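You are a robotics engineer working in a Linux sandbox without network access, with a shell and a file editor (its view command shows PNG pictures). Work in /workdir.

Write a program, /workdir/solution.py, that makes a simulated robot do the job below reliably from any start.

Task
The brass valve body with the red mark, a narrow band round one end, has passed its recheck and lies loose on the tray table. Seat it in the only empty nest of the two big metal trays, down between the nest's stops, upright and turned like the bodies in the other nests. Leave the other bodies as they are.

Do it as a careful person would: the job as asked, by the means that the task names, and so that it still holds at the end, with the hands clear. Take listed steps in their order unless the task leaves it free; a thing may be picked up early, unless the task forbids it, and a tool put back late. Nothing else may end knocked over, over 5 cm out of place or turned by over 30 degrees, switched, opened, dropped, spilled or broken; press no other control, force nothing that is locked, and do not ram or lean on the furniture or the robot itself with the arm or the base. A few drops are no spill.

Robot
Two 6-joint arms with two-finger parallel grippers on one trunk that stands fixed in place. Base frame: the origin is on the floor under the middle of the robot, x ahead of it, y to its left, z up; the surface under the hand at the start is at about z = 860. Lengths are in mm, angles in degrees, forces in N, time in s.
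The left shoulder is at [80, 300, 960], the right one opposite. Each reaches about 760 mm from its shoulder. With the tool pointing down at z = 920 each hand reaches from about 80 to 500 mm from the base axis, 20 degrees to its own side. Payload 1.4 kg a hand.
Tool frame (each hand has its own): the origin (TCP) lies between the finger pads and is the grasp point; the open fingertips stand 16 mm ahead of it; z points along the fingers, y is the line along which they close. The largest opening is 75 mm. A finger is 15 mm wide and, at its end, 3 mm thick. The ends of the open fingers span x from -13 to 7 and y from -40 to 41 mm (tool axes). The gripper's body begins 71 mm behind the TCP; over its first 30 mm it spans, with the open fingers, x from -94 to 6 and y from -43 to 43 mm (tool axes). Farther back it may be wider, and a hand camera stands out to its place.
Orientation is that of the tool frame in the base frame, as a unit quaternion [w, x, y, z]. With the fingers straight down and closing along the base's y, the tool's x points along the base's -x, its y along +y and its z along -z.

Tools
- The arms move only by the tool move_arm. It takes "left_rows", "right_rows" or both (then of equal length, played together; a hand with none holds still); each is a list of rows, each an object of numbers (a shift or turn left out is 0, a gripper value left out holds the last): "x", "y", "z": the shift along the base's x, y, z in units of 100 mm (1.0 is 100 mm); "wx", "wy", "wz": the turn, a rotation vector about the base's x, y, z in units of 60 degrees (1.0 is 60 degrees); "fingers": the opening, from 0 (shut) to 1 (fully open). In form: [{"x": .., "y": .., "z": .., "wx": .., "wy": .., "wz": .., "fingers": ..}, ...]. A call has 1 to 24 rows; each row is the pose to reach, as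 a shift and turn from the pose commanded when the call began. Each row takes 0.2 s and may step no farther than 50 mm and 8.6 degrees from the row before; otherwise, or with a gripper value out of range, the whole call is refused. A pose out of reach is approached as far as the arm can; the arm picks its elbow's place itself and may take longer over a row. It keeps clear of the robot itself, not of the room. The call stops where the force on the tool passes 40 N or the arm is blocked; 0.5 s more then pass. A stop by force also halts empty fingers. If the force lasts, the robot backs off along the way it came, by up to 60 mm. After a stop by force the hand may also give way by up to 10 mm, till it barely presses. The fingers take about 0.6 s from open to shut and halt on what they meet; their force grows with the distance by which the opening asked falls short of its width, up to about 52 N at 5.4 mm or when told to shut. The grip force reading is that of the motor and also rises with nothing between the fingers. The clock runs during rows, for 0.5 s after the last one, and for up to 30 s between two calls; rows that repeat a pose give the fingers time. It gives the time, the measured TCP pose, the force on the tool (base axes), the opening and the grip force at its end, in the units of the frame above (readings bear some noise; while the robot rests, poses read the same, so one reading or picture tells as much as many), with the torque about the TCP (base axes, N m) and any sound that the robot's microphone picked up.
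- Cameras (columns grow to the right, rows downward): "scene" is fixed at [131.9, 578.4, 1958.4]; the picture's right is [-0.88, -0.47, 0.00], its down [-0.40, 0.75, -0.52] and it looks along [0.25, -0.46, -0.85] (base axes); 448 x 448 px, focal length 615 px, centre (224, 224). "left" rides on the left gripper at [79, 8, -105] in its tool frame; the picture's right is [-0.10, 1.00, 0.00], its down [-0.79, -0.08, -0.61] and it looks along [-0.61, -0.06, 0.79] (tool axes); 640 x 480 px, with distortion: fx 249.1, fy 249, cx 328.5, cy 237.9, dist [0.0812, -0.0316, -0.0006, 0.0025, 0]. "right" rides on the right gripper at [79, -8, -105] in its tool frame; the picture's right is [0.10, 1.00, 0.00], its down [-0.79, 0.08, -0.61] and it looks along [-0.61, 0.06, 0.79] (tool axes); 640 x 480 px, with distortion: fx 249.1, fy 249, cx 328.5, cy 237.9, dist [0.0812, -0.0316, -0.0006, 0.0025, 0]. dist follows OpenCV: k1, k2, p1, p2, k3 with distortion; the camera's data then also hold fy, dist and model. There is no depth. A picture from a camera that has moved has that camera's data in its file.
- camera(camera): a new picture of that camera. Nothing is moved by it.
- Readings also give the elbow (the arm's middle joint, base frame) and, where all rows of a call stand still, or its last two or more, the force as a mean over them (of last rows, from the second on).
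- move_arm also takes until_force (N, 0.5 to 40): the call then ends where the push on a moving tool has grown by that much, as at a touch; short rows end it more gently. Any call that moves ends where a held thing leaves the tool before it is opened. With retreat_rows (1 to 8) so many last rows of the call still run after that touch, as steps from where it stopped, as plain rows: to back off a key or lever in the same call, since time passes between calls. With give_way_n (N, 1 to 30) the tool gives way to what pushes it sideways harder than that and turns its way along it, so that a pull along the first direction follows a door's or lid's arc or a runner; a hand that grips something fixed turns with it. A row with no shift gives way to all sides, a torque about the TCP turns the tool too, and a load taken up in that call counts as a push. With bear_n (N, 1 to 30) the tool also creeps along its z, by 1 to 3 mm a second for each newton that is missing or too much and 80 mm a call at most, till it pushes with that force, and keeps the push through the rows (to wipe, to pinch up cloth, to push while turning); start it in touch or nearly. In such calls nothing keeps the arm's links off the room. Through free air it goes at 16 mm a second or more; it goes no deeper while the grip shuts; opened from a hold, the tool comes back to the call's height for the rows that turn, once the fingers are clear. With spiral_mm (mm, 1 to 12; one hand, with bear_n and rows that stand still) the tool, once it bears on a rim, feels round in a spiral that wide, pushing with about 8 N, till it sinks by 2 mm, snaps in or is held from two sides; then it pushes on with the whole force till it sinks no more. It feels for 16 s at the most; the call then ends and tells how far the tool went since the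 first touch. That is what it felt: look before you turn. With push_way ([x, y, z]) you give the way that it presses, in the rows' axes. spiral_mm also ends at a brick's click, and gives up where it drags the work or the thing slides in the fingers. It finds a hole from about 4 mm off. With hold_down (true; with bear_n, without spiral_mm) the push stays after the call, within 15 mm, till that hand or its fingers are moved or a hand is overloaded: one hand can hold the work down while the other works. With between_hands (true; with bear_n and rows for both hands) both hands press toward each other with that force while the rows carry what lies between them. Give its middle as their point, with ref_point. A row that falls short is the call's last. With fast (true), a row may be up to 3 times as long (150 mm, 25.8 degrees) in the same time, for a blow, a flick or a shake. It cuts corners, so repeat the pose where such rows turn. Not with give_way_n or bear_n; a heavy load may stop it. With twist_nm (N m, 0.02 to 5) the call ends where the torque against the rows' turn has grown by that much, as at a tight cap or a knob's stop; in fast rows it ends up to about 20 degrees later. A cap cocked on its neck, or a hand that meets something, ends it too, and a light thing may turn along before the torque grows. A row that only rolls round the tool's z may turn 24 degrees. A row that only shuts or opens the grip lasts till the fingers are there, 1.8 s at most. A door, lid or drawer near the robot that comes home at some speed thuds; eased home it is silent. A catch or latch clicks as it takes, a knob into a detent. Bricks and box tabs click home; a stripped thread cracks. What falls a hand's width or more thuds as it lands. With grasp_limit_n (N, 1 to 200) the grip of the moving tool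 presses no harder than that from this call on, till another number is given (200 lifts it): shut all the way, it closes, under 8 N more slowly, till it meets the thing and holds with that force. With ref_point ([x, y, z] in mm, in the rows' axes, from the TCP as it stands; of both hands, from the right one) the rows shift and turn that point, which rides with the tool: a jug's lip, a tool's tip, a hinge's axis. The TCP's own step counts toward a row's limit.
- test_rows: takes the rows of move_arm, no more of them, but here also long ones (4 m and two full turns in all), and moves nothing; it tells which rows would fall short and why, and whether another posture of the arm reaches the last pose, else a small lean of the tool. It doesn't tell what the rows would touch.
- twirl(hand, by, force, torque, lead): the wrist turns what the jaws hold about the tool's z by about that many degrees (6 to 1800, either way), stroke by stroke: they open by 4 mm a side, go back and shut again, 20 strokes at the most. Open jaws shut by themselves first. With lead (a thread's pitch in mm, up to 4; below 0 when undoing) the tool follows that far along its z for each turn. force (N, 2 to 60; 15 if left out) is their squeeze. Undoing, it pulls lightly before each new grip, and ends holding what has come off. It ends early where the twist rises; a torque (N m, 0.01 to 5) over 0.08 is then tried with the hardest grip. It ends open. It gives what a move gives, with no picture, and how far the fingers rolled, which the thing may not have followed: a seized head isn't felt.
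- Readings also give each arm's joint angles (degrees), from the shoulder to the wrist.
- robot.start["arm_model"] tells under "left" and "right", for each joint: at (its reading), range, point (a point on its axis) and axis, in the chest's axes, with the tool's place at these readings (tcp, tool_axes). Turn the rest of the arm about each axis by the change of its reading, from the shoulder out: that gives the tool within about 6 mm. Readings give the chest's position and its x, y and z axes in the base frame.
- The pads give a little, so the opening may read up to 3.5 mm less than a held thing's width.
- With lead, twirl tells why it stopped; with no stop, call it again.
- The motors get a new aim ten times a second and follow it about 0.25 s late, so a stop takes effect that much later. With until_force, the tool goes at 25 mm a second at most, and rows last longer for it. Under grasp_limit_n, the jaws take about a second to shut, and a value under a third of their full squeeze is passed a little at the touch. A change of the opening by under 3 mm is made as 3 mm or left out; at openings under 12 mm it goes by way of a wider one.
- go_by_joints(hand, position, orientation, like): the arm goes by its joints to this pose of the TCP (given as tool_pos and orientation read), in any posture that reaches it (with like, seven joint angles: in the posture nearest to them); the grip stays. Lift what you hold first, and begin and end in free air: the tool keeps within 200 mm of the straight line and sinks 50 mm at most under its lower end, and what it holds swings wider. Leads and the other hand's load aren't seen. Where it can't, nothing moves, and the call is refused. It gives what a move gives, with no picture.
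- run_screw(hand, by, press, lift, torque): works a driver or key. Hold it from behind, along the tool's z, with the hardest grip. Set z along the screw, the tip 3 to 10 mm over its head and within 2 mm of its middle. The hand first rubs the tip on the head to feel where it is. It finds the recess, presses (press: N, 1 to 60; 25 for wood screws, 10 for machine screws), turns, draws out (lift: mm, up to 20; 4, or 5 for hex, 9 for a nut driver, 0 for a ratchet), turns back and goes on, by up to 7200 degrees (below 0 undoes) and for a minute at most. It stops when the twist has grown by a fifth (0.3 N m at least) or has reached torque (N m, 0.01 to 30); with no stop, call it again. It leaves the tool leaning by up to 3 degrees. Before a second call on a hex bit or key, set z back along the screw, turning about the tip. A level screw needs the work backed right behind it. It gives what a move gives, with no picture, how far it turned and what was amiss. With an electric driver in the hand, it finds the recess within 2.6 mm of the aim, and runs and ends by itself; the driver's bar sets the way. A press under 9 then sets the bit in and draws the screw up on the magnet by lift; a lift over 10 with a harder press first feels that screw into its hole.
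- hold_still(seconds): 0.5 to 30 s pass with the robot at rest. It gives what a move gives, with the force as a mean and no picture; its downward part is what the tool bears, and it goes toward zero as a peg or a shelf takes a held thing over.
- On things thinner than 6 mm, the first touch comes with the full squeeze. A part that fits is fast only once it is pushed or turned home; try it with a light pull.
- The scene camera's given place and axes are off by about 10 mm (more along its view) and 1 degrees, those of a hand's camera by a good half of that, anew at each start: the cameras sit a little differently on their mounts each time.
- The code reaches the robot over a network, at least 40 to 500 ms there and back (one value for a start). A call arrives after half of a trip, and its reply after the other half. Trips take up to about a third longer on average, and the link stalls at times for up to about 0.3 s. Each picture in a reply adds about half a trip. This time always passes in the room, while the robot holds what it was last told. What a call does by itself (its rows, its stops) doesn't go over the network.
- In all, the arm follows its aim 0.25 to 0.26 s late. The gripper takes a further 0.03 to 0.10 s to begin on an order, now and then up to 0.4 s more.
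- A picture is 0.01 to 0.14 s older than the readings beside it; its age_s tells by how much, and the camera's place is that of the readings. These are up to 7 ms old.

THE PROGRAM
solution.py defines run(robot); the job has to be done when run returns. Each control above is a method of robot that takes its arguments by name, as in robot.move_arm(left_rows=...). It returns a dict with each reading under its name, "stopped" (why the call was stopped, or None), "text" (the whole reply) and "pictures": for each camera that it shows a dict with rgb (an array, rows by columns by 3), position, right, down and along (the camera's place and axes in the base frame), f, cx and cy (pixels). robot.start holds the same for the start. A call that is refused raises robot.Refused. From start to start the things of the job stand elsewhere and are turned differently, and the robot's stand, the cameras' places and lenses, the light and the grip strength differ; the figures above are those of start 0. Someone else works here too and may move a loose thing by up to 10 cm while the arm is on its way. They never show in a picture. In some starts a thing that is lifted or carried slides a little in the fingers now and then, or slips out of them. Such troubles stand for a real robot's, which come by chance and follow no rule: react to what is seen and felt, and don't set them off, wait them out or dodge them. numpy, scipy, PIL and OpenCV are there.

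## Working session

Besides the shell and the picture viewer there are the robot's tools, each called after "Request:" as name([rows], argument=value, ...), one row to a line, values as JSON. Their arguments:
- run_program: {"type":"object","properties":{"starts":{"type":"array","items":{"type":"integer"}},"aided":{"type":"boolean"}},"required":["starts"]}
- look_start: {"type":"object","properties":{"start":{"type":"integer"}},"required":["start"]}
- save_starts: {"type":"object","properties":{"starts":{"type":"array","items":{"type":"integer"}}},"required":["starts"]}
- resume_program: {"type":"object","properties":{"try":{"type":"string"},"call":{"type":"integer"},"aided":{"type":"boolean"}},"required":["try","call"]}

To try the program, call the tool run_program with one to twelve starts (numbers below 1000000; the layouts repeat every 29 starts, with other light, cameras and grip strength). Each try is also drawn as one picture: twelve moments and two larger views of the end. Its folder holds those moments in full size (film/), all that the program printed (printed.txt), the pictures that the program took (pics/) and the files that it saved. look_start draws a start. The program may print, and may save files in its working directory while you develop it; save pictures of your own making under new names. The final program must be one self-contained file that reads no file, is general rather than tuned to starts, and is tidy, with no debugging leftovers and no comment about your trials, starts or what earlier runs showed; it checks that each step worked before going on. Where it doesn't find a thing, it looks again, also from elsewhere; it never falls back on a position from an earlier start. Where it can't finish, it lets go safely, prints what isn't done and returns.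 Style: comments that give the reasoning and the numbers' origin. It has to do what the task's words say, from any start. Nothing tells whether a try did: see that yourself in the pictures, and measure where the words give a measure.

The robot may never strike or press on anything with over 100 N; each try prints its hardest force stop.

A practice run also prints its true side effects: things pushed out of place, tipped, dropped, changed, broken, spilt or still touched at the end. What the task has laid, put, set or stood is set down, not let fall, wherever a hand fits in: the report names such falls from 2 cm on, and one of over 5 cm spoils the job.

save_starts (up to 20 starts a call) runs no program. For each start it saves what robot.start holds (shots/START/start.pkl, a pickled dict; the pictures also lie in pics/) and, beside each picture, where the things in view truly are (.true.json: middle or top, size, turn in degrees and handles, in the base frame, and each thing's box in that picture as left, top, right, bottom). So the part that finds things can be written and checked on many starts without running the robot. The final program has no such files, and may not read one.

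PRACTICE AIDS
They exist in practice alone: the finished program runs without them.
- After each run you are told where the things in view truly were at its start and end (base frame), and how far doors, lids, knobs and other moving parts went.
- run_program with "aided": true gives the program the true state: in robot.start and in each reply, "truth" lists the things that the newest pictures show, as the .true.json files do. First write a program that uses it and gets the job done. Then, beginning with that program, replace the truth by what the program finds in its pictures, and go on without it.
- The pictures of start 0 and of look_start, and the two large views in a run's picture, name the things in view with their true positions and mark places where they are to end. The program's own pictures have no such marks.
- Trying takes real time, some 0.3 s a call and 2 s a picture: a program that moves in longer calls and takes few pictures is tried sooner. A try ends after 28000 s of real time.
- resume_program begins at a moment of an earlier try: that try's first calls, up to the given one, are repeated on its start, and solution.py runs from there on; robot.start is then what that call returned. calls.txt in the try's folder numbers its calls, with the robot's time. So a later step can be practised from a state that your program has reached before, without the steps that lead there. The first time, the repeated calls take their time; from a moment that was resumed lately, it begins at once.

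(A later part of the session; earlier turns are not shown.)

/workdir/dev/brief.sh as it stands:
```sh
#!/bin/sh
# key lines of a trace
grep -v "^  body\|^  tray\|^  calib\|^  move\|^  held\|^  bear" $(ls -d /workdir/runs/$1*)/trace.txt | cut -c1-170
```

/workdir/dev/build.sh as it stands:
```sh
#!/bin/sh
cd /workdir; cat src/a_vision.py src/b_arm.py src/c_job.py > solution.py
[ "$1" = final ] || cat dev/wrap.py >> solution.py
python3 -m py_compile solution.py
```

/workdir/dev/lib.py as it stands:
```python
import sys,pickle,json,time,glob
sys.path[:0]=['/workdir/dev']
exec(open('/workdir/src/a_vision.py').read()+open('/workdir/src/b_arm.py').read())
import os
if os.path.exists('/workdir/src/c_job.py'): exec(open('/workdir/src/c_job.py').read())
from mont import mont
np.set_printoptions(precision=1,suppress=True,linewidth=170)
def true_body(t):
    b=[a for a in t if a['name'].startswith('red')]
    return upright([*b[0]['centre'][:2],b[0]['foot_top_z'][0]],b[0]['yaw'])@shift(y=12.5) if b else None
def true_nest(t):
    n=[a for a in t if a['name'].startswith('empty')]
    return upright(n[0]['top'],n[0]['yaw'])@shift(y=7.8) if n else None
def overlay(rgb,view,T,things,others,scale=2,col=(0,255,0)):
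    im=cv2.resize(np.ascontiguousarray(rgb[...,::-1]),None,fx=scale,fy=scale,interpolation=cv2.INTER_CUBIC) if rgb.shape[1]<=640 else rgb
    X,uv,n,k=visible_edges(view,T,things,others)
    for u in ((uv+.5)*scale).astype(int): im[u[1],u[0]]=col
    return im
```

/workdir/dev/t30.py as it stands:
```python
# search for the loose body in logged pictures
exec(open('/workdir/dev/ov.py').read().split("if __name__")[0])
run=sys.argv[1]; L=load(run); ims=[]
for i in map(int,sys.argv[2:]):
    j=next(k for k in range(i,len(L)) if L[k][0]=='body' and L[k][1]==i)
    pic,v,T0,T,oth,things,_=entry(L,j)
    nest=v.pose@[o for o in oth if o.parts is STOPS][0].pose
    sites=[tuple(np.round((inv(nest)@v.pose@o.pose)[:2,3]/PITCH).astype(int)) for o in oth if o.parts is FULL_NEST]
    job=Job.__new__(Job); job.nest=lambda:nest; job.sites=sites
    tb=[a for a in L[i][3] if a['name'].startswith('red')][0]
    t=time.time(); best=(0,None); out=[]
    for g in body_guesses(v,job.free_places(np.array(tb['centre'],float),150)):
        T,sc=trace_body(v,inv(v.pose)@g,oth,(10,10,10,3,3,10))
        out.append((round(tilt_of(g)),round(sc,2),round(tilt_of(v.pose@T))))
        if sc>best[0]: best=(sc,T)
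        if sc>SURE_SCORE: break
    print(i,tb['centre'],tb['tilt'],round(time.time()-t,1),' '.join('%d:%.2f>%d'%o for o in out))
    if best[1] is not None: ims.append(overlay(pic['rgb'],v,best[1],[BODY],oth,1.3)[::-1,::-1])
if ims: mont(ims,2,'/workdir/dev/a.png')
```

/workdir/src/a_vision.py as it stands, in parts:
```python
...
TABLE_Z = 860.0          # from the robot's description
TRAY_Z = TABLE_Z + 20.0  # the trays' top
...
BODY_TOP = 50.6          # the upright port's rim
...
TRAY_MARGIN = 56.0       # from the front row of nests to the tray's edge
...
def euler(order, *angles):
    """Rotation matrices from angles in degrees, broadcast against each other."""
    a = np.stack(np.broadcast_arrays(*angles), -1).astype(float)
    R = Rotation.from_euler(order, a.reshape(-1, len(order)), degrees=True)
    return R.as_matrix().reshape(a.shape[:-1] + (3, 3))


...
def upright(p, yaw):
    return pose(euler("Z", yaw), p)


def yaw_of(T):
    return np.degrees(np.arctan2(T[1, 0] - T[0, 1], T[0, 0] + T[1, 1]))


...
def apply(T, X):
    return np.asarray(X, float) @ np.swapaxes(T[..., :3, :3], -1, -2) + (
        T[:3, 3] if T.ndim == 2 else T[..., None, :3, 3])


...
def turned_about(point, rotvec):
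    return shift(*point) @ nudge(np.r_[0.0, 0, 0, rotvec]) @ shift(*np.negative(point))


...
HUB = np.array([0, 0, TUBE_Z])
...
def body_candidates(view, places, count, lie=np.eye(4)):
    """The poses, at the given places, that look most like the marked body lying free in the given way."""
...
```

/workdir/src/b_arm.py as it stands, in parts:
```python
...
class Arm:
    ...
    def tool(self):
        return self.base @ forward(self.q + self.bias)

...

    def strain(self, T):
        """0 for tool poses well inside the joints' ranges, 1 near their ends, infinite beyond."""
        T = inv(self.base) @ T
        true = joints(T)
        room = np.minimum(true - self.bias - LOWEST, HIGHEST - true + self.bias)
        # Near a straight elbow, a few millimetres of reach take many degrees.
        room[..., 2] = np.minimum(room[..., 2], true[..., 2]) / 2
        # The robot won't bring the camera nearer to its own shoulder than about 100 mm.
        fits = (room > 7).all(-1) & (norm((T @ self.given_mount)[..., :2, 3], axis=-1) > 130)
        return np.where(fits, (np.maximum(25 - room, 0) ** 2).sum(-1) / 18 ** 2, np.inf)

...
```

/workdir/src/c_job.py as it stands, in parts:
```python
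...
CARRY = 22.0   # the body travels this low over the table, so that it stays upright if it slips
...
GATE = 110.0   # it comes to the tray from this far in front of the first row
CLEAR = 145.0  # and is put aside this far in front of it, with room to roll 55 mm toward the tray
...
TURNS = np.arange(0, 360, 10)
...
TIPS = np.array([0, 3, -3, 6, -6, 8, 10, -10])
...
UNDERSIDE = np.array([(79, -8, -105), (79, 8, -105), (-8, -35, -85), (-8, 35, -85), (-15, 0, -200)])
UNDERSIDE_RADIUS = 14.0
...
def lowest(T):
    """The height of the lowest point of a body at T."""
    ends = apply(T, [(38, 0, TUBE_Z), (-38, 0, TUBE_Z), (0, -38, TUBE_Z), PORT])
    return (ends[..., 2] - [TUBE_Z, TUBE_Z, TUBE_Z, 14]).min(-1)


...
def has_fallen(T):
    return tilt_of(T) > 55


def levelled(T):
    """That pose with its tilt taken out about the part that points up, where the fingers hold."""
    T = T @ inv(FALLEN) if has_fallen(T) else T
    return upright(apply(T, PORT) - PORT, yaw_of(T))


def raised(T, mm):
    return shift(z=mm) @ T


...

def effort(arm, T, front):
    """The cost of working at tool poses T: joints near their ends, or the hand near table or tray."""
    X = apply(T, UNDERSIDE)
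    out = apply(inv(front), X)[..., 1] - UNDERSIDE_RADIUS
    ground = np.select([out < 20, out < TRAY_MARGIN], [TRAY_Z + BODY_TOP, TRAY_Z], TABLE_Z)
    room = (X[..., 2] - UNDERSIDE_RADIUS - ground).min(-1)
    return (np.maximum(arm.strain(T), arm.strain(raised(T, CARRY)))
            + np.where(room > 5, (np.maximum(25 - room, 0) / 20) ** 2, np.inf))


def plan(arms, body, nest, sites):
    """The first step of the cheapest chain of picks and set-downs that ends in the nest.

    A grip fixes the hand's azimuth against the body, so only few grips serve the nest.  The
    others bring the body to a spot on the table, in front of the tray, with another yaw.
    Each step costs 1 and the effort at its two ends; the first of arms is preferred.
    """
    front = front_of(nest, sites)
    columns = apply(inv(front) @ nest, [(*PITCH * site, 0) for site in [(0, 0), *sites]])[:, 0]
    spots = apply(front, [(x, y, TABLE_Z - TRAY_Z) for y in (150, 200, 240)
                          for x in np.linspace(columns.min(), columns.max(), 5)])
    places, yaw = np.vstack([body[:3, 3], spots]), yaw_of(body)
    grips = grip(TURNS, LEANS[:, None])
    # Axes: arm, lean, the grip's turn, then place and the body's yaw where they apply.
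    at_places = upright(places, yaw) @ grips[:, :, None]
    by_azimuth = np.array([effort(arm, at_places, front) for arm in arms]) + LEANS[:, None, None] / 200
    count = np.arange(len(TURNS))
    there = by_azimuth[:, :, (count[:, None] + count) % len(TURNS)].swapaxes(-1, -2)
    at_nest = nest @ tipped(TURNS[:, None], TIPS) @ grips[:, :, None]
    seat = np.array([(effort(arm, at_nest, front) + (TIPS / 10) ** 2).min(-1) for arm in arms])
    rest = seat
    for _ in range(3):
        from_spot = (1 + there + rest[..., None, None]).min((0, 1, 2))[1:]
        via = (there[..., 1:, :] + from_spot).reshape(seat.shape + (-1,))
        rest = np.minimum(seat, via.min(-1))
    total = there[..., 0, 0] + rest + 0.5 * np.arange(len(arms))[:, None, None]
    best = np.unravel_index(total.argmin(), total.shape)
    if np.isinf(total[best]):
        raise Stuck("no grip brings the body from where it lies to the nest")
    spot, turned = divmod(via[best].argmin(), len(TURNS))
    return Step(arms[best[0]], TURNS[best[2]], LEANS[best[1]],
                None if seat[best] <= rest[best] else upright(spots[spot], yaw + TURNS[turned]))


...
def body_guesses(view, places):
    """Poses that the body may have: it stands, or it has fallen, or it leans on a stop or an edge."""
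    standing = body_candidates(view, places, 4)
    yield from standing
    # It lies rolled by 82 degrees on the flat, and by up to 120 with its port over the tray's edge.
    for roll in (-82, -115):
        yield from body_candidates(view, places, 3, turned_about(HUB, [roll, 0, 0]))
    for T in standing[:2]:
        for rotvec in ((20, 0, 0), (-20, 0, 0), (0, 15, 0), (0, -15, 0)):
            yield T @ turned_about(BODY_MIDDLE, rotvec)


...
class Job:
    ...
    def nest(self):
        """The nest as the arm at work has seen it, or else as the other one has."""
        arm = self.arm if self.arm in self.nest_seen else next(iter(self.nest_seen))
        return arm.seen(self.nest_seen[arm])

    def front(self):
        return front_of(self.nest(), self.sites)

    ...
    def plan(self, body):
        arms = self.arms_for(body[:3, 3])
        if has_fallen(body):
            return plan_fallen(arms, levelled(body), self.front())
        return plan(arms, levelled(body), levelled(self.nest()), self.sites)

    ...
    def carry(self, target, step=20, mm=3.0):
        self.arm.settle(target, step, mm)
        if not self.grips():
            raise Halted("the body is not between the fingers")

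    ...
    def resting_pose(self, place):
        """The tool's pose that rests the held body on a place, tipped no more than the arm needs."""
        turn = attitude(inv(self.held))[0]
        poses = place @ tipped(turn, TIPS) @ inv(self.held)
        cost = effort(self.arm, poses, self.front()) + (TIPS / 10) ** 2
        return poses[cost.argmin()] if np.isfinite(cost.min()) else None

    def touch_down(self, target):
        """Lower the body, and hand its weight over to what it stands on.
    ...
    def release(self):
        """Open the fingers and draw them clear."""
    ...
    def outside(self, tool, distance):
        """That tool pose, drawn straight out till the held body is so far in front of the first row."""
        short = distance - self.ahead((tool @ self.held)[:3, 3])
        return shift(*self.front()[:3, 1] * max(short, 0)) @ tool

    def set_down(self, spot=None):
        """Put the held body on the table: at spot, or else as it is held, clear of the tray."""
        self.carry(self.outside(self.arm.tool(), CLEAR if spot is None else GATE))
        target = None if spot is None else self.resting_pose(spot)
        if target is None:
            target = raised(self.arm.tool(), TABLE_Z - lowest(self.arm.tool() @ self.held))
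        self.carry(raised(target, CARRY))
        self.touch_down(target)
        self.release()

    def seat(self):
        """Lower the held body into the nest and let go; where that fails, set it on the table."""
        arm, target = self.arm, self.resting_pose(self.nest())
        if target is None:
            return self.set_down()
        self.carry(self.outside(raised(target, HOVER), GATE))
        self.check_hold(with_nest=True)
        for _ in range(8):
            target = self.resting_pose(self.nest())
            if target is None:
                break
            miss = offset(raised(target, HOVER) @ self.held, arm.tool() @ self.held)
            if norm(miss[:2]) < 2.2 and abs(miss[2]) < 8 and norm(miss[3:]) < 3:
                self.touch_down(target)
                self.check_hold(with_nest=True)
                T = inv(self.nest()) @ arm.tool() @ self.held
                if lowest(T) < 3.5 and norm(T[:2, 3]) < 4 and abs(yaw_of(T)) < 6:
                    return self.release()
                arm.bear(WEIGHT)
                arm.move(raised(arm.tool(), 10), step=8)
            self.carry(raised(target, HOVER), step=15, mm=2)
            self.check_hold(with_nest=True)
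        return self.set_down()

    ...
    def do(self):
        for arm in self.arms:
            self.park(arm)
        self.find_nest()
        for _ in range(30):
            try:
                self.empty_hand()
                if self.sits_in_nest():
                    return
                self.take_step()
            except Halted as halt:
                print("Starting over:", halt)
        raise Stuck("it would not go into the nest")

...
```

```bash
cd /workdir; dev/brief.sh 017_start1 | grep -v "^#pic.* 0)$" | cut -c1-150
```

```text
PLAN body [448.9 -49.5 860. ] 51 left turn 250 lean 60 nest
PLAN body [459.6 -54.9 860.3] 48 left turn 240 lean 60 nest
  fingers 0 28.2 52.9 [458.7 -48.1 902. ]
#pic 29 call 23 left ([461.0, -66.0, 908.0], 47.0, 1)
  HOLD [ 3.4  5.9 41.4] [-120.     0.8   61.4] in nest 
STOPPED stopped in row 10 (left hand): the held thing left the tool; the commanded pose is now the measured one
  fingers 1 74.4 0.0 [580.   -5.5 959.7]
#pic 33 call 29 left ([499.0, -15.0, 886.0], 80.0, 82)
PLAN fallen [521.5 -13.  859.1] -98 left turn 50 lean 48 front 222.0
#pic 40 call 31 left ([499.0, -15.0, 886.0], 80.0, 82)
PLAN fallen [523.8 -13.  858.4] -99 left turn 60 lean 48 front 220.0
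#pic 43 call 33 left ([499.0, -15.0, 886.0], 80.0, 82)
#pic 46 call 35 left ([499.0, -15.0, 886.0], 80.0, 82)
  fingers 0 0.0 41.1 [490.4  -4.7 935.2]
  fingers 1 74.7 0.1 [532.5   6.1 970.5]
PLAN body [542.8 -15.8 859.7] 81 left turn 240 lean 60 nest
PLAN body [542.2 -15.5 859.7] 81 left turn 240 lean 60 nest
  fingers 0 27.9 53.2 [536.5 -16.8 903.1]
  HOLD [ 2.8  3.2 42.4] [-119.5   -0.3   59.7] in nest 
#pic 72 call 58 left ([627.0, 13.0, 924.0], 90.0, 9)
  HOLD [ 1.9  2.5 42.2] [-120.    -0.    60.4] in nest [ -0.1 116.1  18.3  -8.2   4.4  -0.3]
  fingers 1 75.0 0.1 [593.9  21.8 912.3]
PLAN body [600.7  18.  859. ] 86 left turn 250 lean 60 nest
PLAN body [599.7  17.8 859.8] 85 left turn 250 lean 60 nest
  fingers 0 28.2 52.2 [597.3  18.1 899.7]
#pic 101 call 85 left ([605.0, 12.0, 907.0], 85.0, 1)
  HOLD [ 1.4  3.8 39.3] [-111.6    0.4   60. ] in nest 
#pic 106 call 89 left ([634.0, 15.0, 925.0], 90.0, 10)
  HOLD [ 1.2  3.  39.2] [-111.8    0.    59.6] in nest [  2.8 108.3  19.5  -9.7   3.2   0.2]
  fingers 1 75.0 0.0 [589.6  20.5 914.8]
PLAN body [604.5  22.1 858.5] 87 left turn 250 lean 60 nest
PLAN body [602.1  20.7 860.1] 87 left turn 250 lean 60 nest
  fingers 0 28.2 52.7 [595.   21.9 900.7]
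  HOLD [ 2.6  7.4 40.5] [-109.3    0.1   60.5] in nest 
#pic 135 call 116 left ([634.0, 13.0, 928.0], 90.0, 10)
  HOLD [ 2.4  7.  40.4] [-109.3   -0.    60. ] in nest [  1.2 108.1  22.3 -10.    3.4  -0. ]
STOPPED stopped in row 7 (left hand): the held thing left the tool; the commanded pose is now the measured one
  fingers 1 74.7 0.0 [685.5  14.5 970.1]
#pic 139 call 121 left ([605.0, 26.0, 886.0], 84.0, 82)
PLAN fallen [626.9  29.2 858.9] -96 left turn 90 lean 52 front 117.0
#pic 146 call 123 left ([605.0, 26.0, 886.0], 84.0, 82)
PLAN fallen [627.2  26.9 859.9] -96 left turn 90 lean 52 front 116.0
#pic 149 call 125 left ([605.0, 26.0, 886.0], 84.0, 82)
#pic 152 call 127 left ([605.0, 26.0, 886.0], 84.0, 82)
  fingers 0 22.6 52.6 [623.9  29.1 911.6]
#pic 155 call 131 left ([606.0, 27.0, 908.0], 84.0, 82)
  HOLD [  0.  -38.7  19.5] [-90.1  -0.6 -28.8] in nest 
  fingers 1 74.7 0.0 [587.5  28.3 912. ]
#pic 166 call 144 left ([571.0, 28.0, 886.0], 84.0, 82)
PLAN fallen [595.4  28.4 856.5] -96 left turn 70 lean 52 front 148.0
#pic 173 call 146 left ([571.0, 28.0, 886.0], 84.0, 82)
PLAN fallen [593.9  29.6 858.3] -96 left turn 70 lean 52 front 150.0
#pic 176 call 148 left ([571.0, 28.0, 886.0], 84.0, 82)
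#pic 181 call 152 left ([571.0, 28.0, 886.0], 84.0, 82)
  fingers 0 0.0 40.3 [562.4  36.  937.8]
  fingers 1 74.4 0.0 [593.1  46.8 970.5]
PLAN body [607.6  25.4 859.3] 84 left turn 250 lean 60 nest
PLAN body [607.2  26.6 859.8] 84 left turn 250 lean 60 nest
  fingers 0 28.2 52.9 [603.2  33.5 901.1]
  HOLD [ 2.4  6.7 40.9] [-109.    -0.3   59.5] in nest 
STOPPED stopped in row 4 (left hand): the held thing left the tool; the commanded pose is now the measured one
  fingers 1 75.0 0.1 [627.8  15.7 960.6]
PLAN body [600.   22.9 858.9] 72 left turn 250 lean 60 nest
PLAN body [596.7  24.9 859.9] 72 left turn 250 lean 60 nest
  fingers 0 28.2 53.1 [591.7  26.3 901.7]
  HOLD [ 1.8  5.4 41.3] [-109.3    0.1   60.7] in nest 
#pic 231 call 199 left ([633.0, 10.0, 926.0], 90.0, 10)
  HOLD [ 2.   5.6 41.3] [-108.1   -0.2   59.8] in nest [ -2.3 108.6  20.5 -10.6   3.1  -1.2]
#pic 235 call 201 left ([742.0, 10.0, 926.0], 91.0, 9)
  HOLD [ 1.9  4.9 41.3] [-108.6   -0.5   60.3] in nest [-1.7  0.3 19.3 -9.   2.6  0.2]
#pic 243 call 208 left ([744.0, 13.0, 911.0], 90.0, 11)
  HOLD [ 1.7  5.4 41.3] [-108.6    0.2   60.5] in nest [  0.3  -3.3   4.  -10.2   4.1   0.1]
  fingers 1 74.7 0.0 [732.5  19.3 921.7]
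SEATED True [ 1.2 -2.2  0.6 -0.1  0.1  1.4]
```

```bash
cd /workdir; sed -n '/#pic 69 /,/#pic 86/p' runs/017_start1/trace.txt | cut -c1-220 | head -30; echo ...; sed -n '/#pic 231 /,/#pic 248/p' runs/017_start1/trace.txt | cut -c1-220 | head -32
```

```text
#pic 69 call 56 left ([542.0, -22.0, 906.0], 80.0, 0)
  held 70 sup 0.68 moved [-0.5  0.2 -0.2 -0.7 -0.1 -0.3]
  HOLD [ 2.8  3.2 42.4] [-119.5   -0.3   59.7] in nest 
  move l [622.2  20.1 940.1] [-29.2  69.3] err [-1.5  0.7 -0.8] 0.3 q [-26.  38.  75.  -2.   5.  -0.] drift [-0.1  0.1 -0.4  0.4  0.  -0.1] w 27.9 F [-5.7, 2.7, -1.5] 
#pic 72 call 58 left ([627.0, 13.0, 924.0], 90.0, 9)
  held 73 sup 0.63 moved [ 1.   1.2  0.2  0.8 -0.1  0.4]
  tray 74 sup 0.63 steel 0.86 moved [ 2.9 -4.2  1.7  0.1  0.3  0.4] sites 14
  calib [ 0.   0.5 -0.5 -1.  -1.   1.7] mount [ 1.6  3.5  5.  -0.2 -0.1  0.2] seen [746.   16.9 880. ] 90.6 tilt 0.1
  HOLD [ 1.9  2.5 42.2] [-120.    -0.    60.4] in nest [ -0.1 116.1  18.3  -8.2   4.4  -0.3]
  move l [592.6  20.4 939.6] [-29.7  69.6] err [ 2.  -2.   1.3] 0.3 q [-27.  34.  83.  -5.   4.  -0.] drift [-0.  -0.1  0.1  0.2 -0.1 -0.2] w 27.9 F [6.7, -3.5, -2.7] 
  move l [592.6  20.4 939.6] [-29.7  69.6] err [1.  1.3 0.2] 0.4 q [-27.  33.  84.  -6.   3.  -1.] drift [-0.1 -0.2  0.1  0.3  0.1 -0.1] w 27.9 F [4.3, -3.0, -3.4] 
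  move l [593.7  21.7 926.3] [-29.3  69.8] err [-0.5  0.4  2.8] 0.3 q [-27.  34.  85.  -9.   3.  -1.] drift [-0.1  0.1 -0.1  0.4  0.1 -0.1] w 27.9 F [-0.1, -0.6, 0.3] 
  move l [593.7  21.7 914.3] [-29.3  69.8] err [ 0.7 -1.3  0.5] 0.1 q [-27.  36.  85. -10.   3.  -1.] drift [-0.  -0.   0.2  0.2  0.2 -0.1] w 27.9 F [-0.5, 0.2, -0.3] 
  move l [593.7  21.7 910.3] [-29.3  69.8] err [0.7 0.  2.3] 0.2 q [-27.  36.  86. -11.   3.  -1.] drift [-0.1  0.1  0.3 -0.   0.1 -0.1] w 27.9 F [2.0, -0.3, 1.5] 
  move l [593.7  21.7 907.3] [-29.3  69.8] err [-0.  -1.2  5.1] 0.2 q [-27.  36.  86. -11.   3.  -1.] drift [-0.   0.3  0.6 -0.5 -0.  -0. ] w 27.9 F [0.4, 0.3, 3.5] 
  move l [593.7  21.7 903.3] [-29.3  69.8] err [0.9 0.2 8.8] 0.2 q [-27.  36.  86. -11.   3.  -1.] drift [-0.   0.3  0.6 -0.5 -0.  -0. ] w 27.9 F [-2.5, 1.1, 6.3] press
  move l [593.7  21.7 903.3] [-29.3  69.8] err [ 0.2 -1.1  9.1] 0.1 q [-27.  36.  86. -11.   3.  -1.] drift [-0.   0.3  0.6 -0.5 -0.  -0. ] w 27.9 F [0.3, 0.2, 7.2] press
  bear -0.5 [593.7  21.6 912.1] [-29.3   0.2  69.8]
  bear 0.0 [594.   22.  912.3] [-29.3   0.1  69.8]
  fingers 1 75.0 0.1 [593.9  21.8 912.3]
  move l [543.1  50.2 970.6] [-29.3  69.8] err [ 0.9  0.6 -5.9] 0.4 q [-27.  20.  98.  -6.   3.  -1.] drift [-0.1 -0.1  0.5 -0.3 -0.1 -0.1] w 75.0 F [2.9, -2.2, -0.7] 
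  move l [504.8  67.4 970. ] [-27.6  30. ] err [-1.9  1.1 -4.8] 0.5 q [-28.  34.  53.  65.   1.  -2.] drift [-0.1  0.  -0.1 -0.  -0.  -0. ] w 75.0 F [-1.6, 1.0, -0.8] 
#pic 85 call 72 left ([604.0, 13.0, 885.0], 85.0, 0)
  body 86 score 1.61 sup 0.75 band 0.89 moved [  0.8  -3.8  -1.8   0.1  -0.5 -10.2] at [601.   17.7 858.2] 85.8 tilt 0
  calib [-0.   0.4 -0.7 -0.7 -1.1  1.5] mount [ 1.6  3.5  5.  -0.2 -0.1  0.2] seen [600.6  18.4 859. ] 86.0 tilt 0.5
PLAN body [600.7  18.  859. ] 86 left turn 250 lean 60 nest
  move l [559.6  36.3 969. ] [-24.  40.] err [-0.8 -0.4 -1.2] 0.2 q [-29.  40.  45.  56.  -2.  -5.] drift [-0.   0.  -0.2  0.   0.1 -0.1] w 75.0 F [-8.5, 4.8, -2.6] 
#pic 88 call 74 left ([604.0, 13.0, 885.0], 85.0, 0)
  body 89 score 1.6 sup 0.74 band 0.89 moved [-0.4  0.2  0.7 -0.1 -0.1 -0.9] at [600.5  17.6 859.7] 85.1 tilt 0
  calib [-0.   0.3 -0.5 -0.7 -1.1  1.5] mount [ 1.6  3.5  5.  -0.2 -0.1  0.2] seen [599.7  17.9 859.8] 85.2 tilt 0.1
...
#pic 231 call 199 left ([633.0, 10.0, 926.0], 90.0, 10)
  held 232 sup 0.67 moved [-0.3 -0.9  0.1 -1.   0.  -1.2]
  tray 233 sup 0.68 steel 0.98 moved [ 0.7 -0.5  1.  -0.1  0.1  0. ] sites 14
  calib [-0.   0.6 -0.8 -0.6 -0.5  1.8] mount [ 1.6  3.5  5.  -0.2 -0.1  0.2] seen [743.6  12.6 880.4] 90.0 tilt 0.2
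  HOLD [ 2.   5.6 41.3] [-108.1   -0.2   59.8] in nest [ -2.3 108.6  20.5 -10.6   3.1  -1.2]
  move l [731.5  16.8 940.2] [-18.1  69.6] err [-0.6  0.5 -0.3] 0.2 q [-24.  69.  19.  24.  -5.  -4.] drift [ 0.1  0.1 -0.1  0.3  0.1 -0. ] w 28.2 F [-12.5, 5.3, -3.8] 
#pic 235 call 201 left ([742.0, 10.0, 926.0], 91.0, 9)
  held 236 sup 0.66 moved [ 0.5  0.9 -0.1  0.4 -0.5  0.5]
  tray 237 sup 0.57 steel 0.84 moved [ 2.7  0.8  0.2 -0.  -0.1  0.2] sites 14
  calib [ 0.   0.7 -1.1 -0.6 -0.4  1.9] mount [ 1.6  3.5  5.  -0.2 -0.1  0.2] seen [743.3  14.8 880.2] 90.1 tilt 0.1
  HOLD [ 1.9  4.9 41.3] [-108.6   -0.5   60.3] in nest [-1.7  0.3 19.3 -9.   2.6  0.2]
  move l [731.7  18.9 932.3] [-18.6  70.2] err [-0.1 -0.2 -0.4] 0.4 q [-24.  68.  23.  21.  -4.  -4.] drift [ 0.1 -0.2  0.4 -0.3  0.3  0. ] w 28.2 F [9.1, -4.4, -2.1] 
  move l [731.7  18.9 928.3] [-18.6  70.2] err [1.  0.6 1.4] 0.3 q [-23.  67.  24.  19.  -4.  -4.] drift [ 0.1 -0.2  0.6 -0.2  0.2  0.1] w 28.2 F [-5.0, 1.4, -2.4] 
  move l [731.7  18.9 925.3] [-18.6  70.2] err [ 0.7 -1.1  5.2] 0.8 q [-24.  67.  25.  18.  -4.  -4.] drift [ 0.1 -0.2  0.6 -0.   0.  -0.1] w 28.2 F [7.6, -3.5, -3.1] 
  move l [731.7  18.9 921.3] [-18.6  70.2] err [ 1.1 -1.9  2.5] 1.2 q [-24.  67.  27.  16.  -4.  -4.] drift [ 0.1 -0.2  0.6 -0.   0.  -0.1] w 28.2 F [-14.4, 6.6, -1.2] press
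  move l [731.7  18.9 921.3] [-18.6  70.2] err [ 1.5 -0.2  3. ] 1.0 q [-24.  67.  27.  16.  -4.  -4.] drift [ 0.1 -0.2  0.6 -0.   0.  -0.1] w 28.2 F [-3.5, 0.5, -1.2] press
  bear -0.5 [732.4  18.  923.6] [-18.6  -0.5  71.1]
#pic 243 call 208 left ([744.0, 13.0, 911.0], 90.0, 11)
  held 244 sup 0.7 moved [-0.3 -0.3  0.   0.3  0.6  0. ]
  tray 245 sup 0.61 steel 0.97 moved [-0.6  1.1 -0.4  0.3 -0.1 -0. ] sites 14
  calib [ 0.   0.7 -0.9 -0.9 -0.4  1.9] mount [ 1.6  3.5  5.  -0.2 -0.1  0.2] seen [742.4  14.  879.9] 90.0 tilt 0.2
  HOLD [ 1.7  5.4 41.3] [-108.6    0.2   60.5] in nest [  0.3  -3.3   4.  -10.2   4.1   0.1]
  bear 0.0 [733.1  18.8 923.8] [-18.6  -0.3  71.4]
  fingers 1 74.7 0.0 [732.5  19.3 921.7]
  move l [685.4  35.2 970.6] [-18.6  71.2] err [ 0.   0.9 -2.8] 0.3 q [-24.  48.  53.  10.  -5.  -4.] drift [ 0.  -0.3  0.5 -0.   0.  -0.1] w 74.7 F [7.9, -2.6, 0.5] 
  move l [622.5  64.2 989.9] [-22.7  50. ] err [-1.3 -0.2  2.2] 0.2 q [-23.  43.  40.  48.   1.  -2.] drift [ 0.  -0.2  0.6 -0.3 -0.  -0. ] w 74.7 F [-9.5, 3.9, -3.7] 
#pic 248 call 213 left ([748.0, 12.0, 905.0], 92.0, 0)
```

```bash
cd /workdir; python3 - <<'E'
p='src/b_arm.py'; s=open(p).read()
s=s.replace('''    def strain(self, T):
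        """0 for tool poses well inside the joints' ranges, 1 near their ends, infinite beyond."""''','''    def strain(self, T, spare=7):
        """0 for tool poses well inside the joints' ranges, 1 near their ends, infinite within spare degrees."""''')
s=s.replace("fits = (room > 7).all(-1)","fits = (room > spare).all(-1)")
open(p,'w').write(s)

p='src/c_job.py'; s=open(p).read()
old=s[s.index('def effort('):s.index('def plan(')]
new='''def headroom(T, front):
    """How far the hand's underside, at tool poses T, is above the table, the tray or its bodies."""
    X = apply(T, UNDERSIDE)
    out = apply(inv(front), X)[..., 1] - UNDERSIDE_RADIUS
    ground = np.select([out < 20, out < TRAY_MARGIN], [TRAY_Z + BODY_TOP, TRAY_Z], TABLE_Z)
    return (X[..., 2] - UNDERSIDE_RADIUS - ground).min(-1)


def effort(arm, T, front, spare=7):
    """The cost of working at tool poses T: joints near their ends, or the hand near table or tray."""
    room = headroom(T, front)
    return (np.maximum(arm.strain(T, spare), arm.strain(raised(T, CARRY), spare))
            + np.where(room > 0.7 * spare, (np.maximum(25 - room, 0) / 20) ** 2, np.inf))


'''
s=s.replace(old,new)
s=s.replace('''    places, yaw = np.vstack([body[:3, 3], spots]), yaw_of(body)
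''','''    places, yaw = np.vstack([levelled(body)[:3, 3], spots]), yaw_of(body)
''')
s=s.replace('''    total = there[..., 0, 0] + rest + 0.5 * np.arange(len(arms))[:, None, None]
''','''    # Closing jaws right a body that leans along their line; the rest of its tilt would stay.
    kept_tilt = euler("Z", yaw + TURNS)[:, :, 0] @ body[:3, 2]
    total = there[..., 0, 0] + rest + (kept_tilt / 0.4) ** 2 + 0.5 * np.arange(len(arms))[:, None, None]
''')
s=s.replace("return plan(arms, levelled(body), levelled(self.nest()), self.sites)","return plan(arms, body, levelled(self.nest()), self.sites)")
s=s.replace('''    # It lies rolled by 82 degrees on the flat, and by up to 120 with its port over the tray's edge.
    for roll in (-82, -115):
        yield from body_candidates(view, places, 3, turned_about(HUB, [roll, 0, 0]))''','''    # Rolled about its run, it lies at 82 degrees, balances at 45, or hangs over the tray's edge at 120.
    for roll in (-82, -45, -118):
        yield from body_candidates(view, places, 3, turned_about(HUB, [roll, 0, 0]))''')
s=s.replace('''        cost = effort(self.arm, poses, self.front()) + (TIPS / 10) ** 2
''','''        # No grip is quite as planned, so some of the plan's reserve may be used up here.
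        cost = effort(self.arm, poses, self.front(), spare=4) + (TIPS / 10) ** 2
''')
old=s[s.index('    def set_down('):s.index('    def seat(')]
new='''    def set_down(self, spot=None):
        """Put the held body on the table: at spot, or else wherever it is clear of the tray."""
        arm = self.arm
        self.carry(self.outside(arm.tool(), CLEAR if spot is None else GATE))
        body = arm.tool() @ self.held
        target = None if spot is None else self.resting_pose(spot)
        if target is None and not has_fallen(body):
            target = self.resting_pose(upright([*body[:2, 3], TABLE_Z], yaw_of(body)))
        if target is None:
            # It cannot be levelled, so it goes down as it is held.
            target = raised(arm.tool(), -min(lowest(body) - TABLE_Z, headroom(arm.tool(), self.front()) - 3))
        self.carry(raised(target, CARRY))
        self.touch_down(target)
        self.release()

'''
s=s.replace(old,new)
s=s.replace("for _ in range(30):","for _ in range(25):")
open(p,'w').write(s)
E
export OMP_NUM_THREADS=1; python3 dev/t30.py 017_start27 63 83 104 108 128 | cut -c1-200; cat dev/t11.py | head -30
```

```text
63 [485.0, 11.0, 890.0] 46 3.8 0:1.00>7 0:0.00>7 0:0.00>0 0:0.00>0 82:0.00>82 82:0.00>84 82:1.07>92 45:1.58>44
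83 [485.0, 11.0, 890.0] 46 4.8 0:0.00>9 0:0.00>0 0:0.00>0 0:0.00>2 82:0.00>82 82:0.00>95 82:0.00>68 45:1.60>45
104 [485.0, 11.0, 890.0] 46 11.5 0:0.00>10 0:0.00>0 0:0.00>15 0:0.00>0 82:0.00>82 82:0.00>84 82:0.00>82 45:0.00>47 45:1.41>46 45:1.18>45 118:1.02>121 118:1.03>121 118:0.00>119 20:0.00>20 20:0.00>18 15
108 [485.0, 11.0, 890.0] 46 4.2 0:0.98>6 0:0.00>0 0:0.00>0 0:0.00>20 82:0.00>82 82:1.01>79 82:1.15>66 45:0.00>45 45:1.49>44
128 [485.0, 11.0, 890.0] 46 5.1 0:0.00>8 0:0.00>9 0:0.00>0 0:0.00>6 82:0.00>82 82:0.00>87 82:0.00>68 45:1.64>45
exec(open('/workdir/dev/lib.py').read())
sites=[(i,j) for i in range(-4,2) for j in range(5) if (i+j)%2==0 and (i,j)!=(0,0)]
for i in range(29):
    s=pickle.load(open(f'shots/{i}/start.pkl','rb')); t=json.load(open(f'shots/{i}/pics/000_scene.true.json'))['things']
    class R: start=s
    arms=[Arm(R,'left'),Arm(R,'right')]; B,N=true_body(t),true_nest(t)
    out=f'{i} {N[:2,3]} body {B[:2,3]} {yaw_of(B):.0f}:'; t0=time.time()
    for k in range(5):
        try: st=plan(arms,B,N,sites)
        except Stuck: out+=' STUCK'; break
        out+=f' [{st.arm.side[0]} az{(yaw_of(B)+st.turn+180)%360-180:.0f} l{st.lean} ->'
        if st.spot is None:
            P=N@tipped(st.turn,TIPS)@grip(st.turn,st.lean); c=effort(st.arm,P,front_of(N,sites))+(TIPS/10)**2
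            out+=f' nest az{(yaw_of(N)+st.turn+180)%360-180:.0f} tip{TIPS[c.argmin()]} c{c.min():.1f} bend{joints(inv(st.arm.base)@P[c.argmin()])[2]:.0f}]'; break
        B=st.spot; out+=f' {B[:2,3].round()} az{(yaw_of(B)+st.turn+180)%360-180:.0f}]'; arms=sorted(arms,key=lambda a:a is not st.arm)
    print(out,round((time.time()-t0)/(k+1),2))
```

```bash
cd /workdir; export OMP_NUM_THREADS=1; python3 dev/t11.py | sed 's/  */ /g' | cut -c1-170 | awk '{print}' | grep -n "tip[^0]\|STUCK" | cut -d: -f2- ; dev/build.sh
```

```text
0 [683.2 61. ] body [436.2 -33.5] -179: [l az-39 l25 -> [483. 131.] az-79] [l az31 l56 -> nest az-20 tip3 c0.1 bend47] 0.04
1 [733.2 11. ] body [449.9 -56.5] 47: [l az-63 l60 -> nest az-20 tip8 c1.6 bend26] 0.04
3 [683.2 11. ] body [ 459.5 -120.1] 67: [l az-43 l56 -> nest az-20 tip3 c0.4 bend34] 0.03
5 [683.2 61. ] body [428.8 21.6] 78: [l az-32 l56 -> nest az-20 tip3 c0.1 bend47] 0.03
7 [683.2 -39. ] body [430.9 20.5] 175: [r az105 l56 -> nest az20 tip3 c0.2 bend42] 0.03
8 [633.2 -39. ] body [ 373.3 -143.3] -155: [r az105 l52 -> nest az-10 tip3 c0.3 bend39] 0.03
9 [683.2 11. ] body [501.5 -86.2] -154: [l az-34 l42 -> [483. 81.] az-94] [l az36 l56 -> nest az-20 tip3 c0.4 bend34] 0.03
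12 [633.2 11. ] body [393.2 69.4] -41: [l az-111 l56 -> nest az20 tip8 c1.1 bend32] 0.04
15 [683.2 11. ] body [450.3 -13.4] 22: [l az-88 l56 -> nest az-20 tip3 c0.4 bend34] 0.03
20 [683.2 11. ] body [ 445. -156.6] 140: [l az0 l60 -> nest az-50 tip3 c0.5 bend32] 0.03
21 [633.2 61. ] body [394.2 43.7] -170: [l az40 l52 -> nest az-60 tip3 c0.2 bend41] 0.03
22 [652.5 102.5] body [ 506.7 -169.9] 36: [l az-74 l56 -> nest az25 tip3 c0.3 bend39] 0.03
24 [683.2 -39. ] body [441.8 -1.7] 10: [l az-110 l56 -> nest az-30 tip8 c1.0 bend33] 0.03
```

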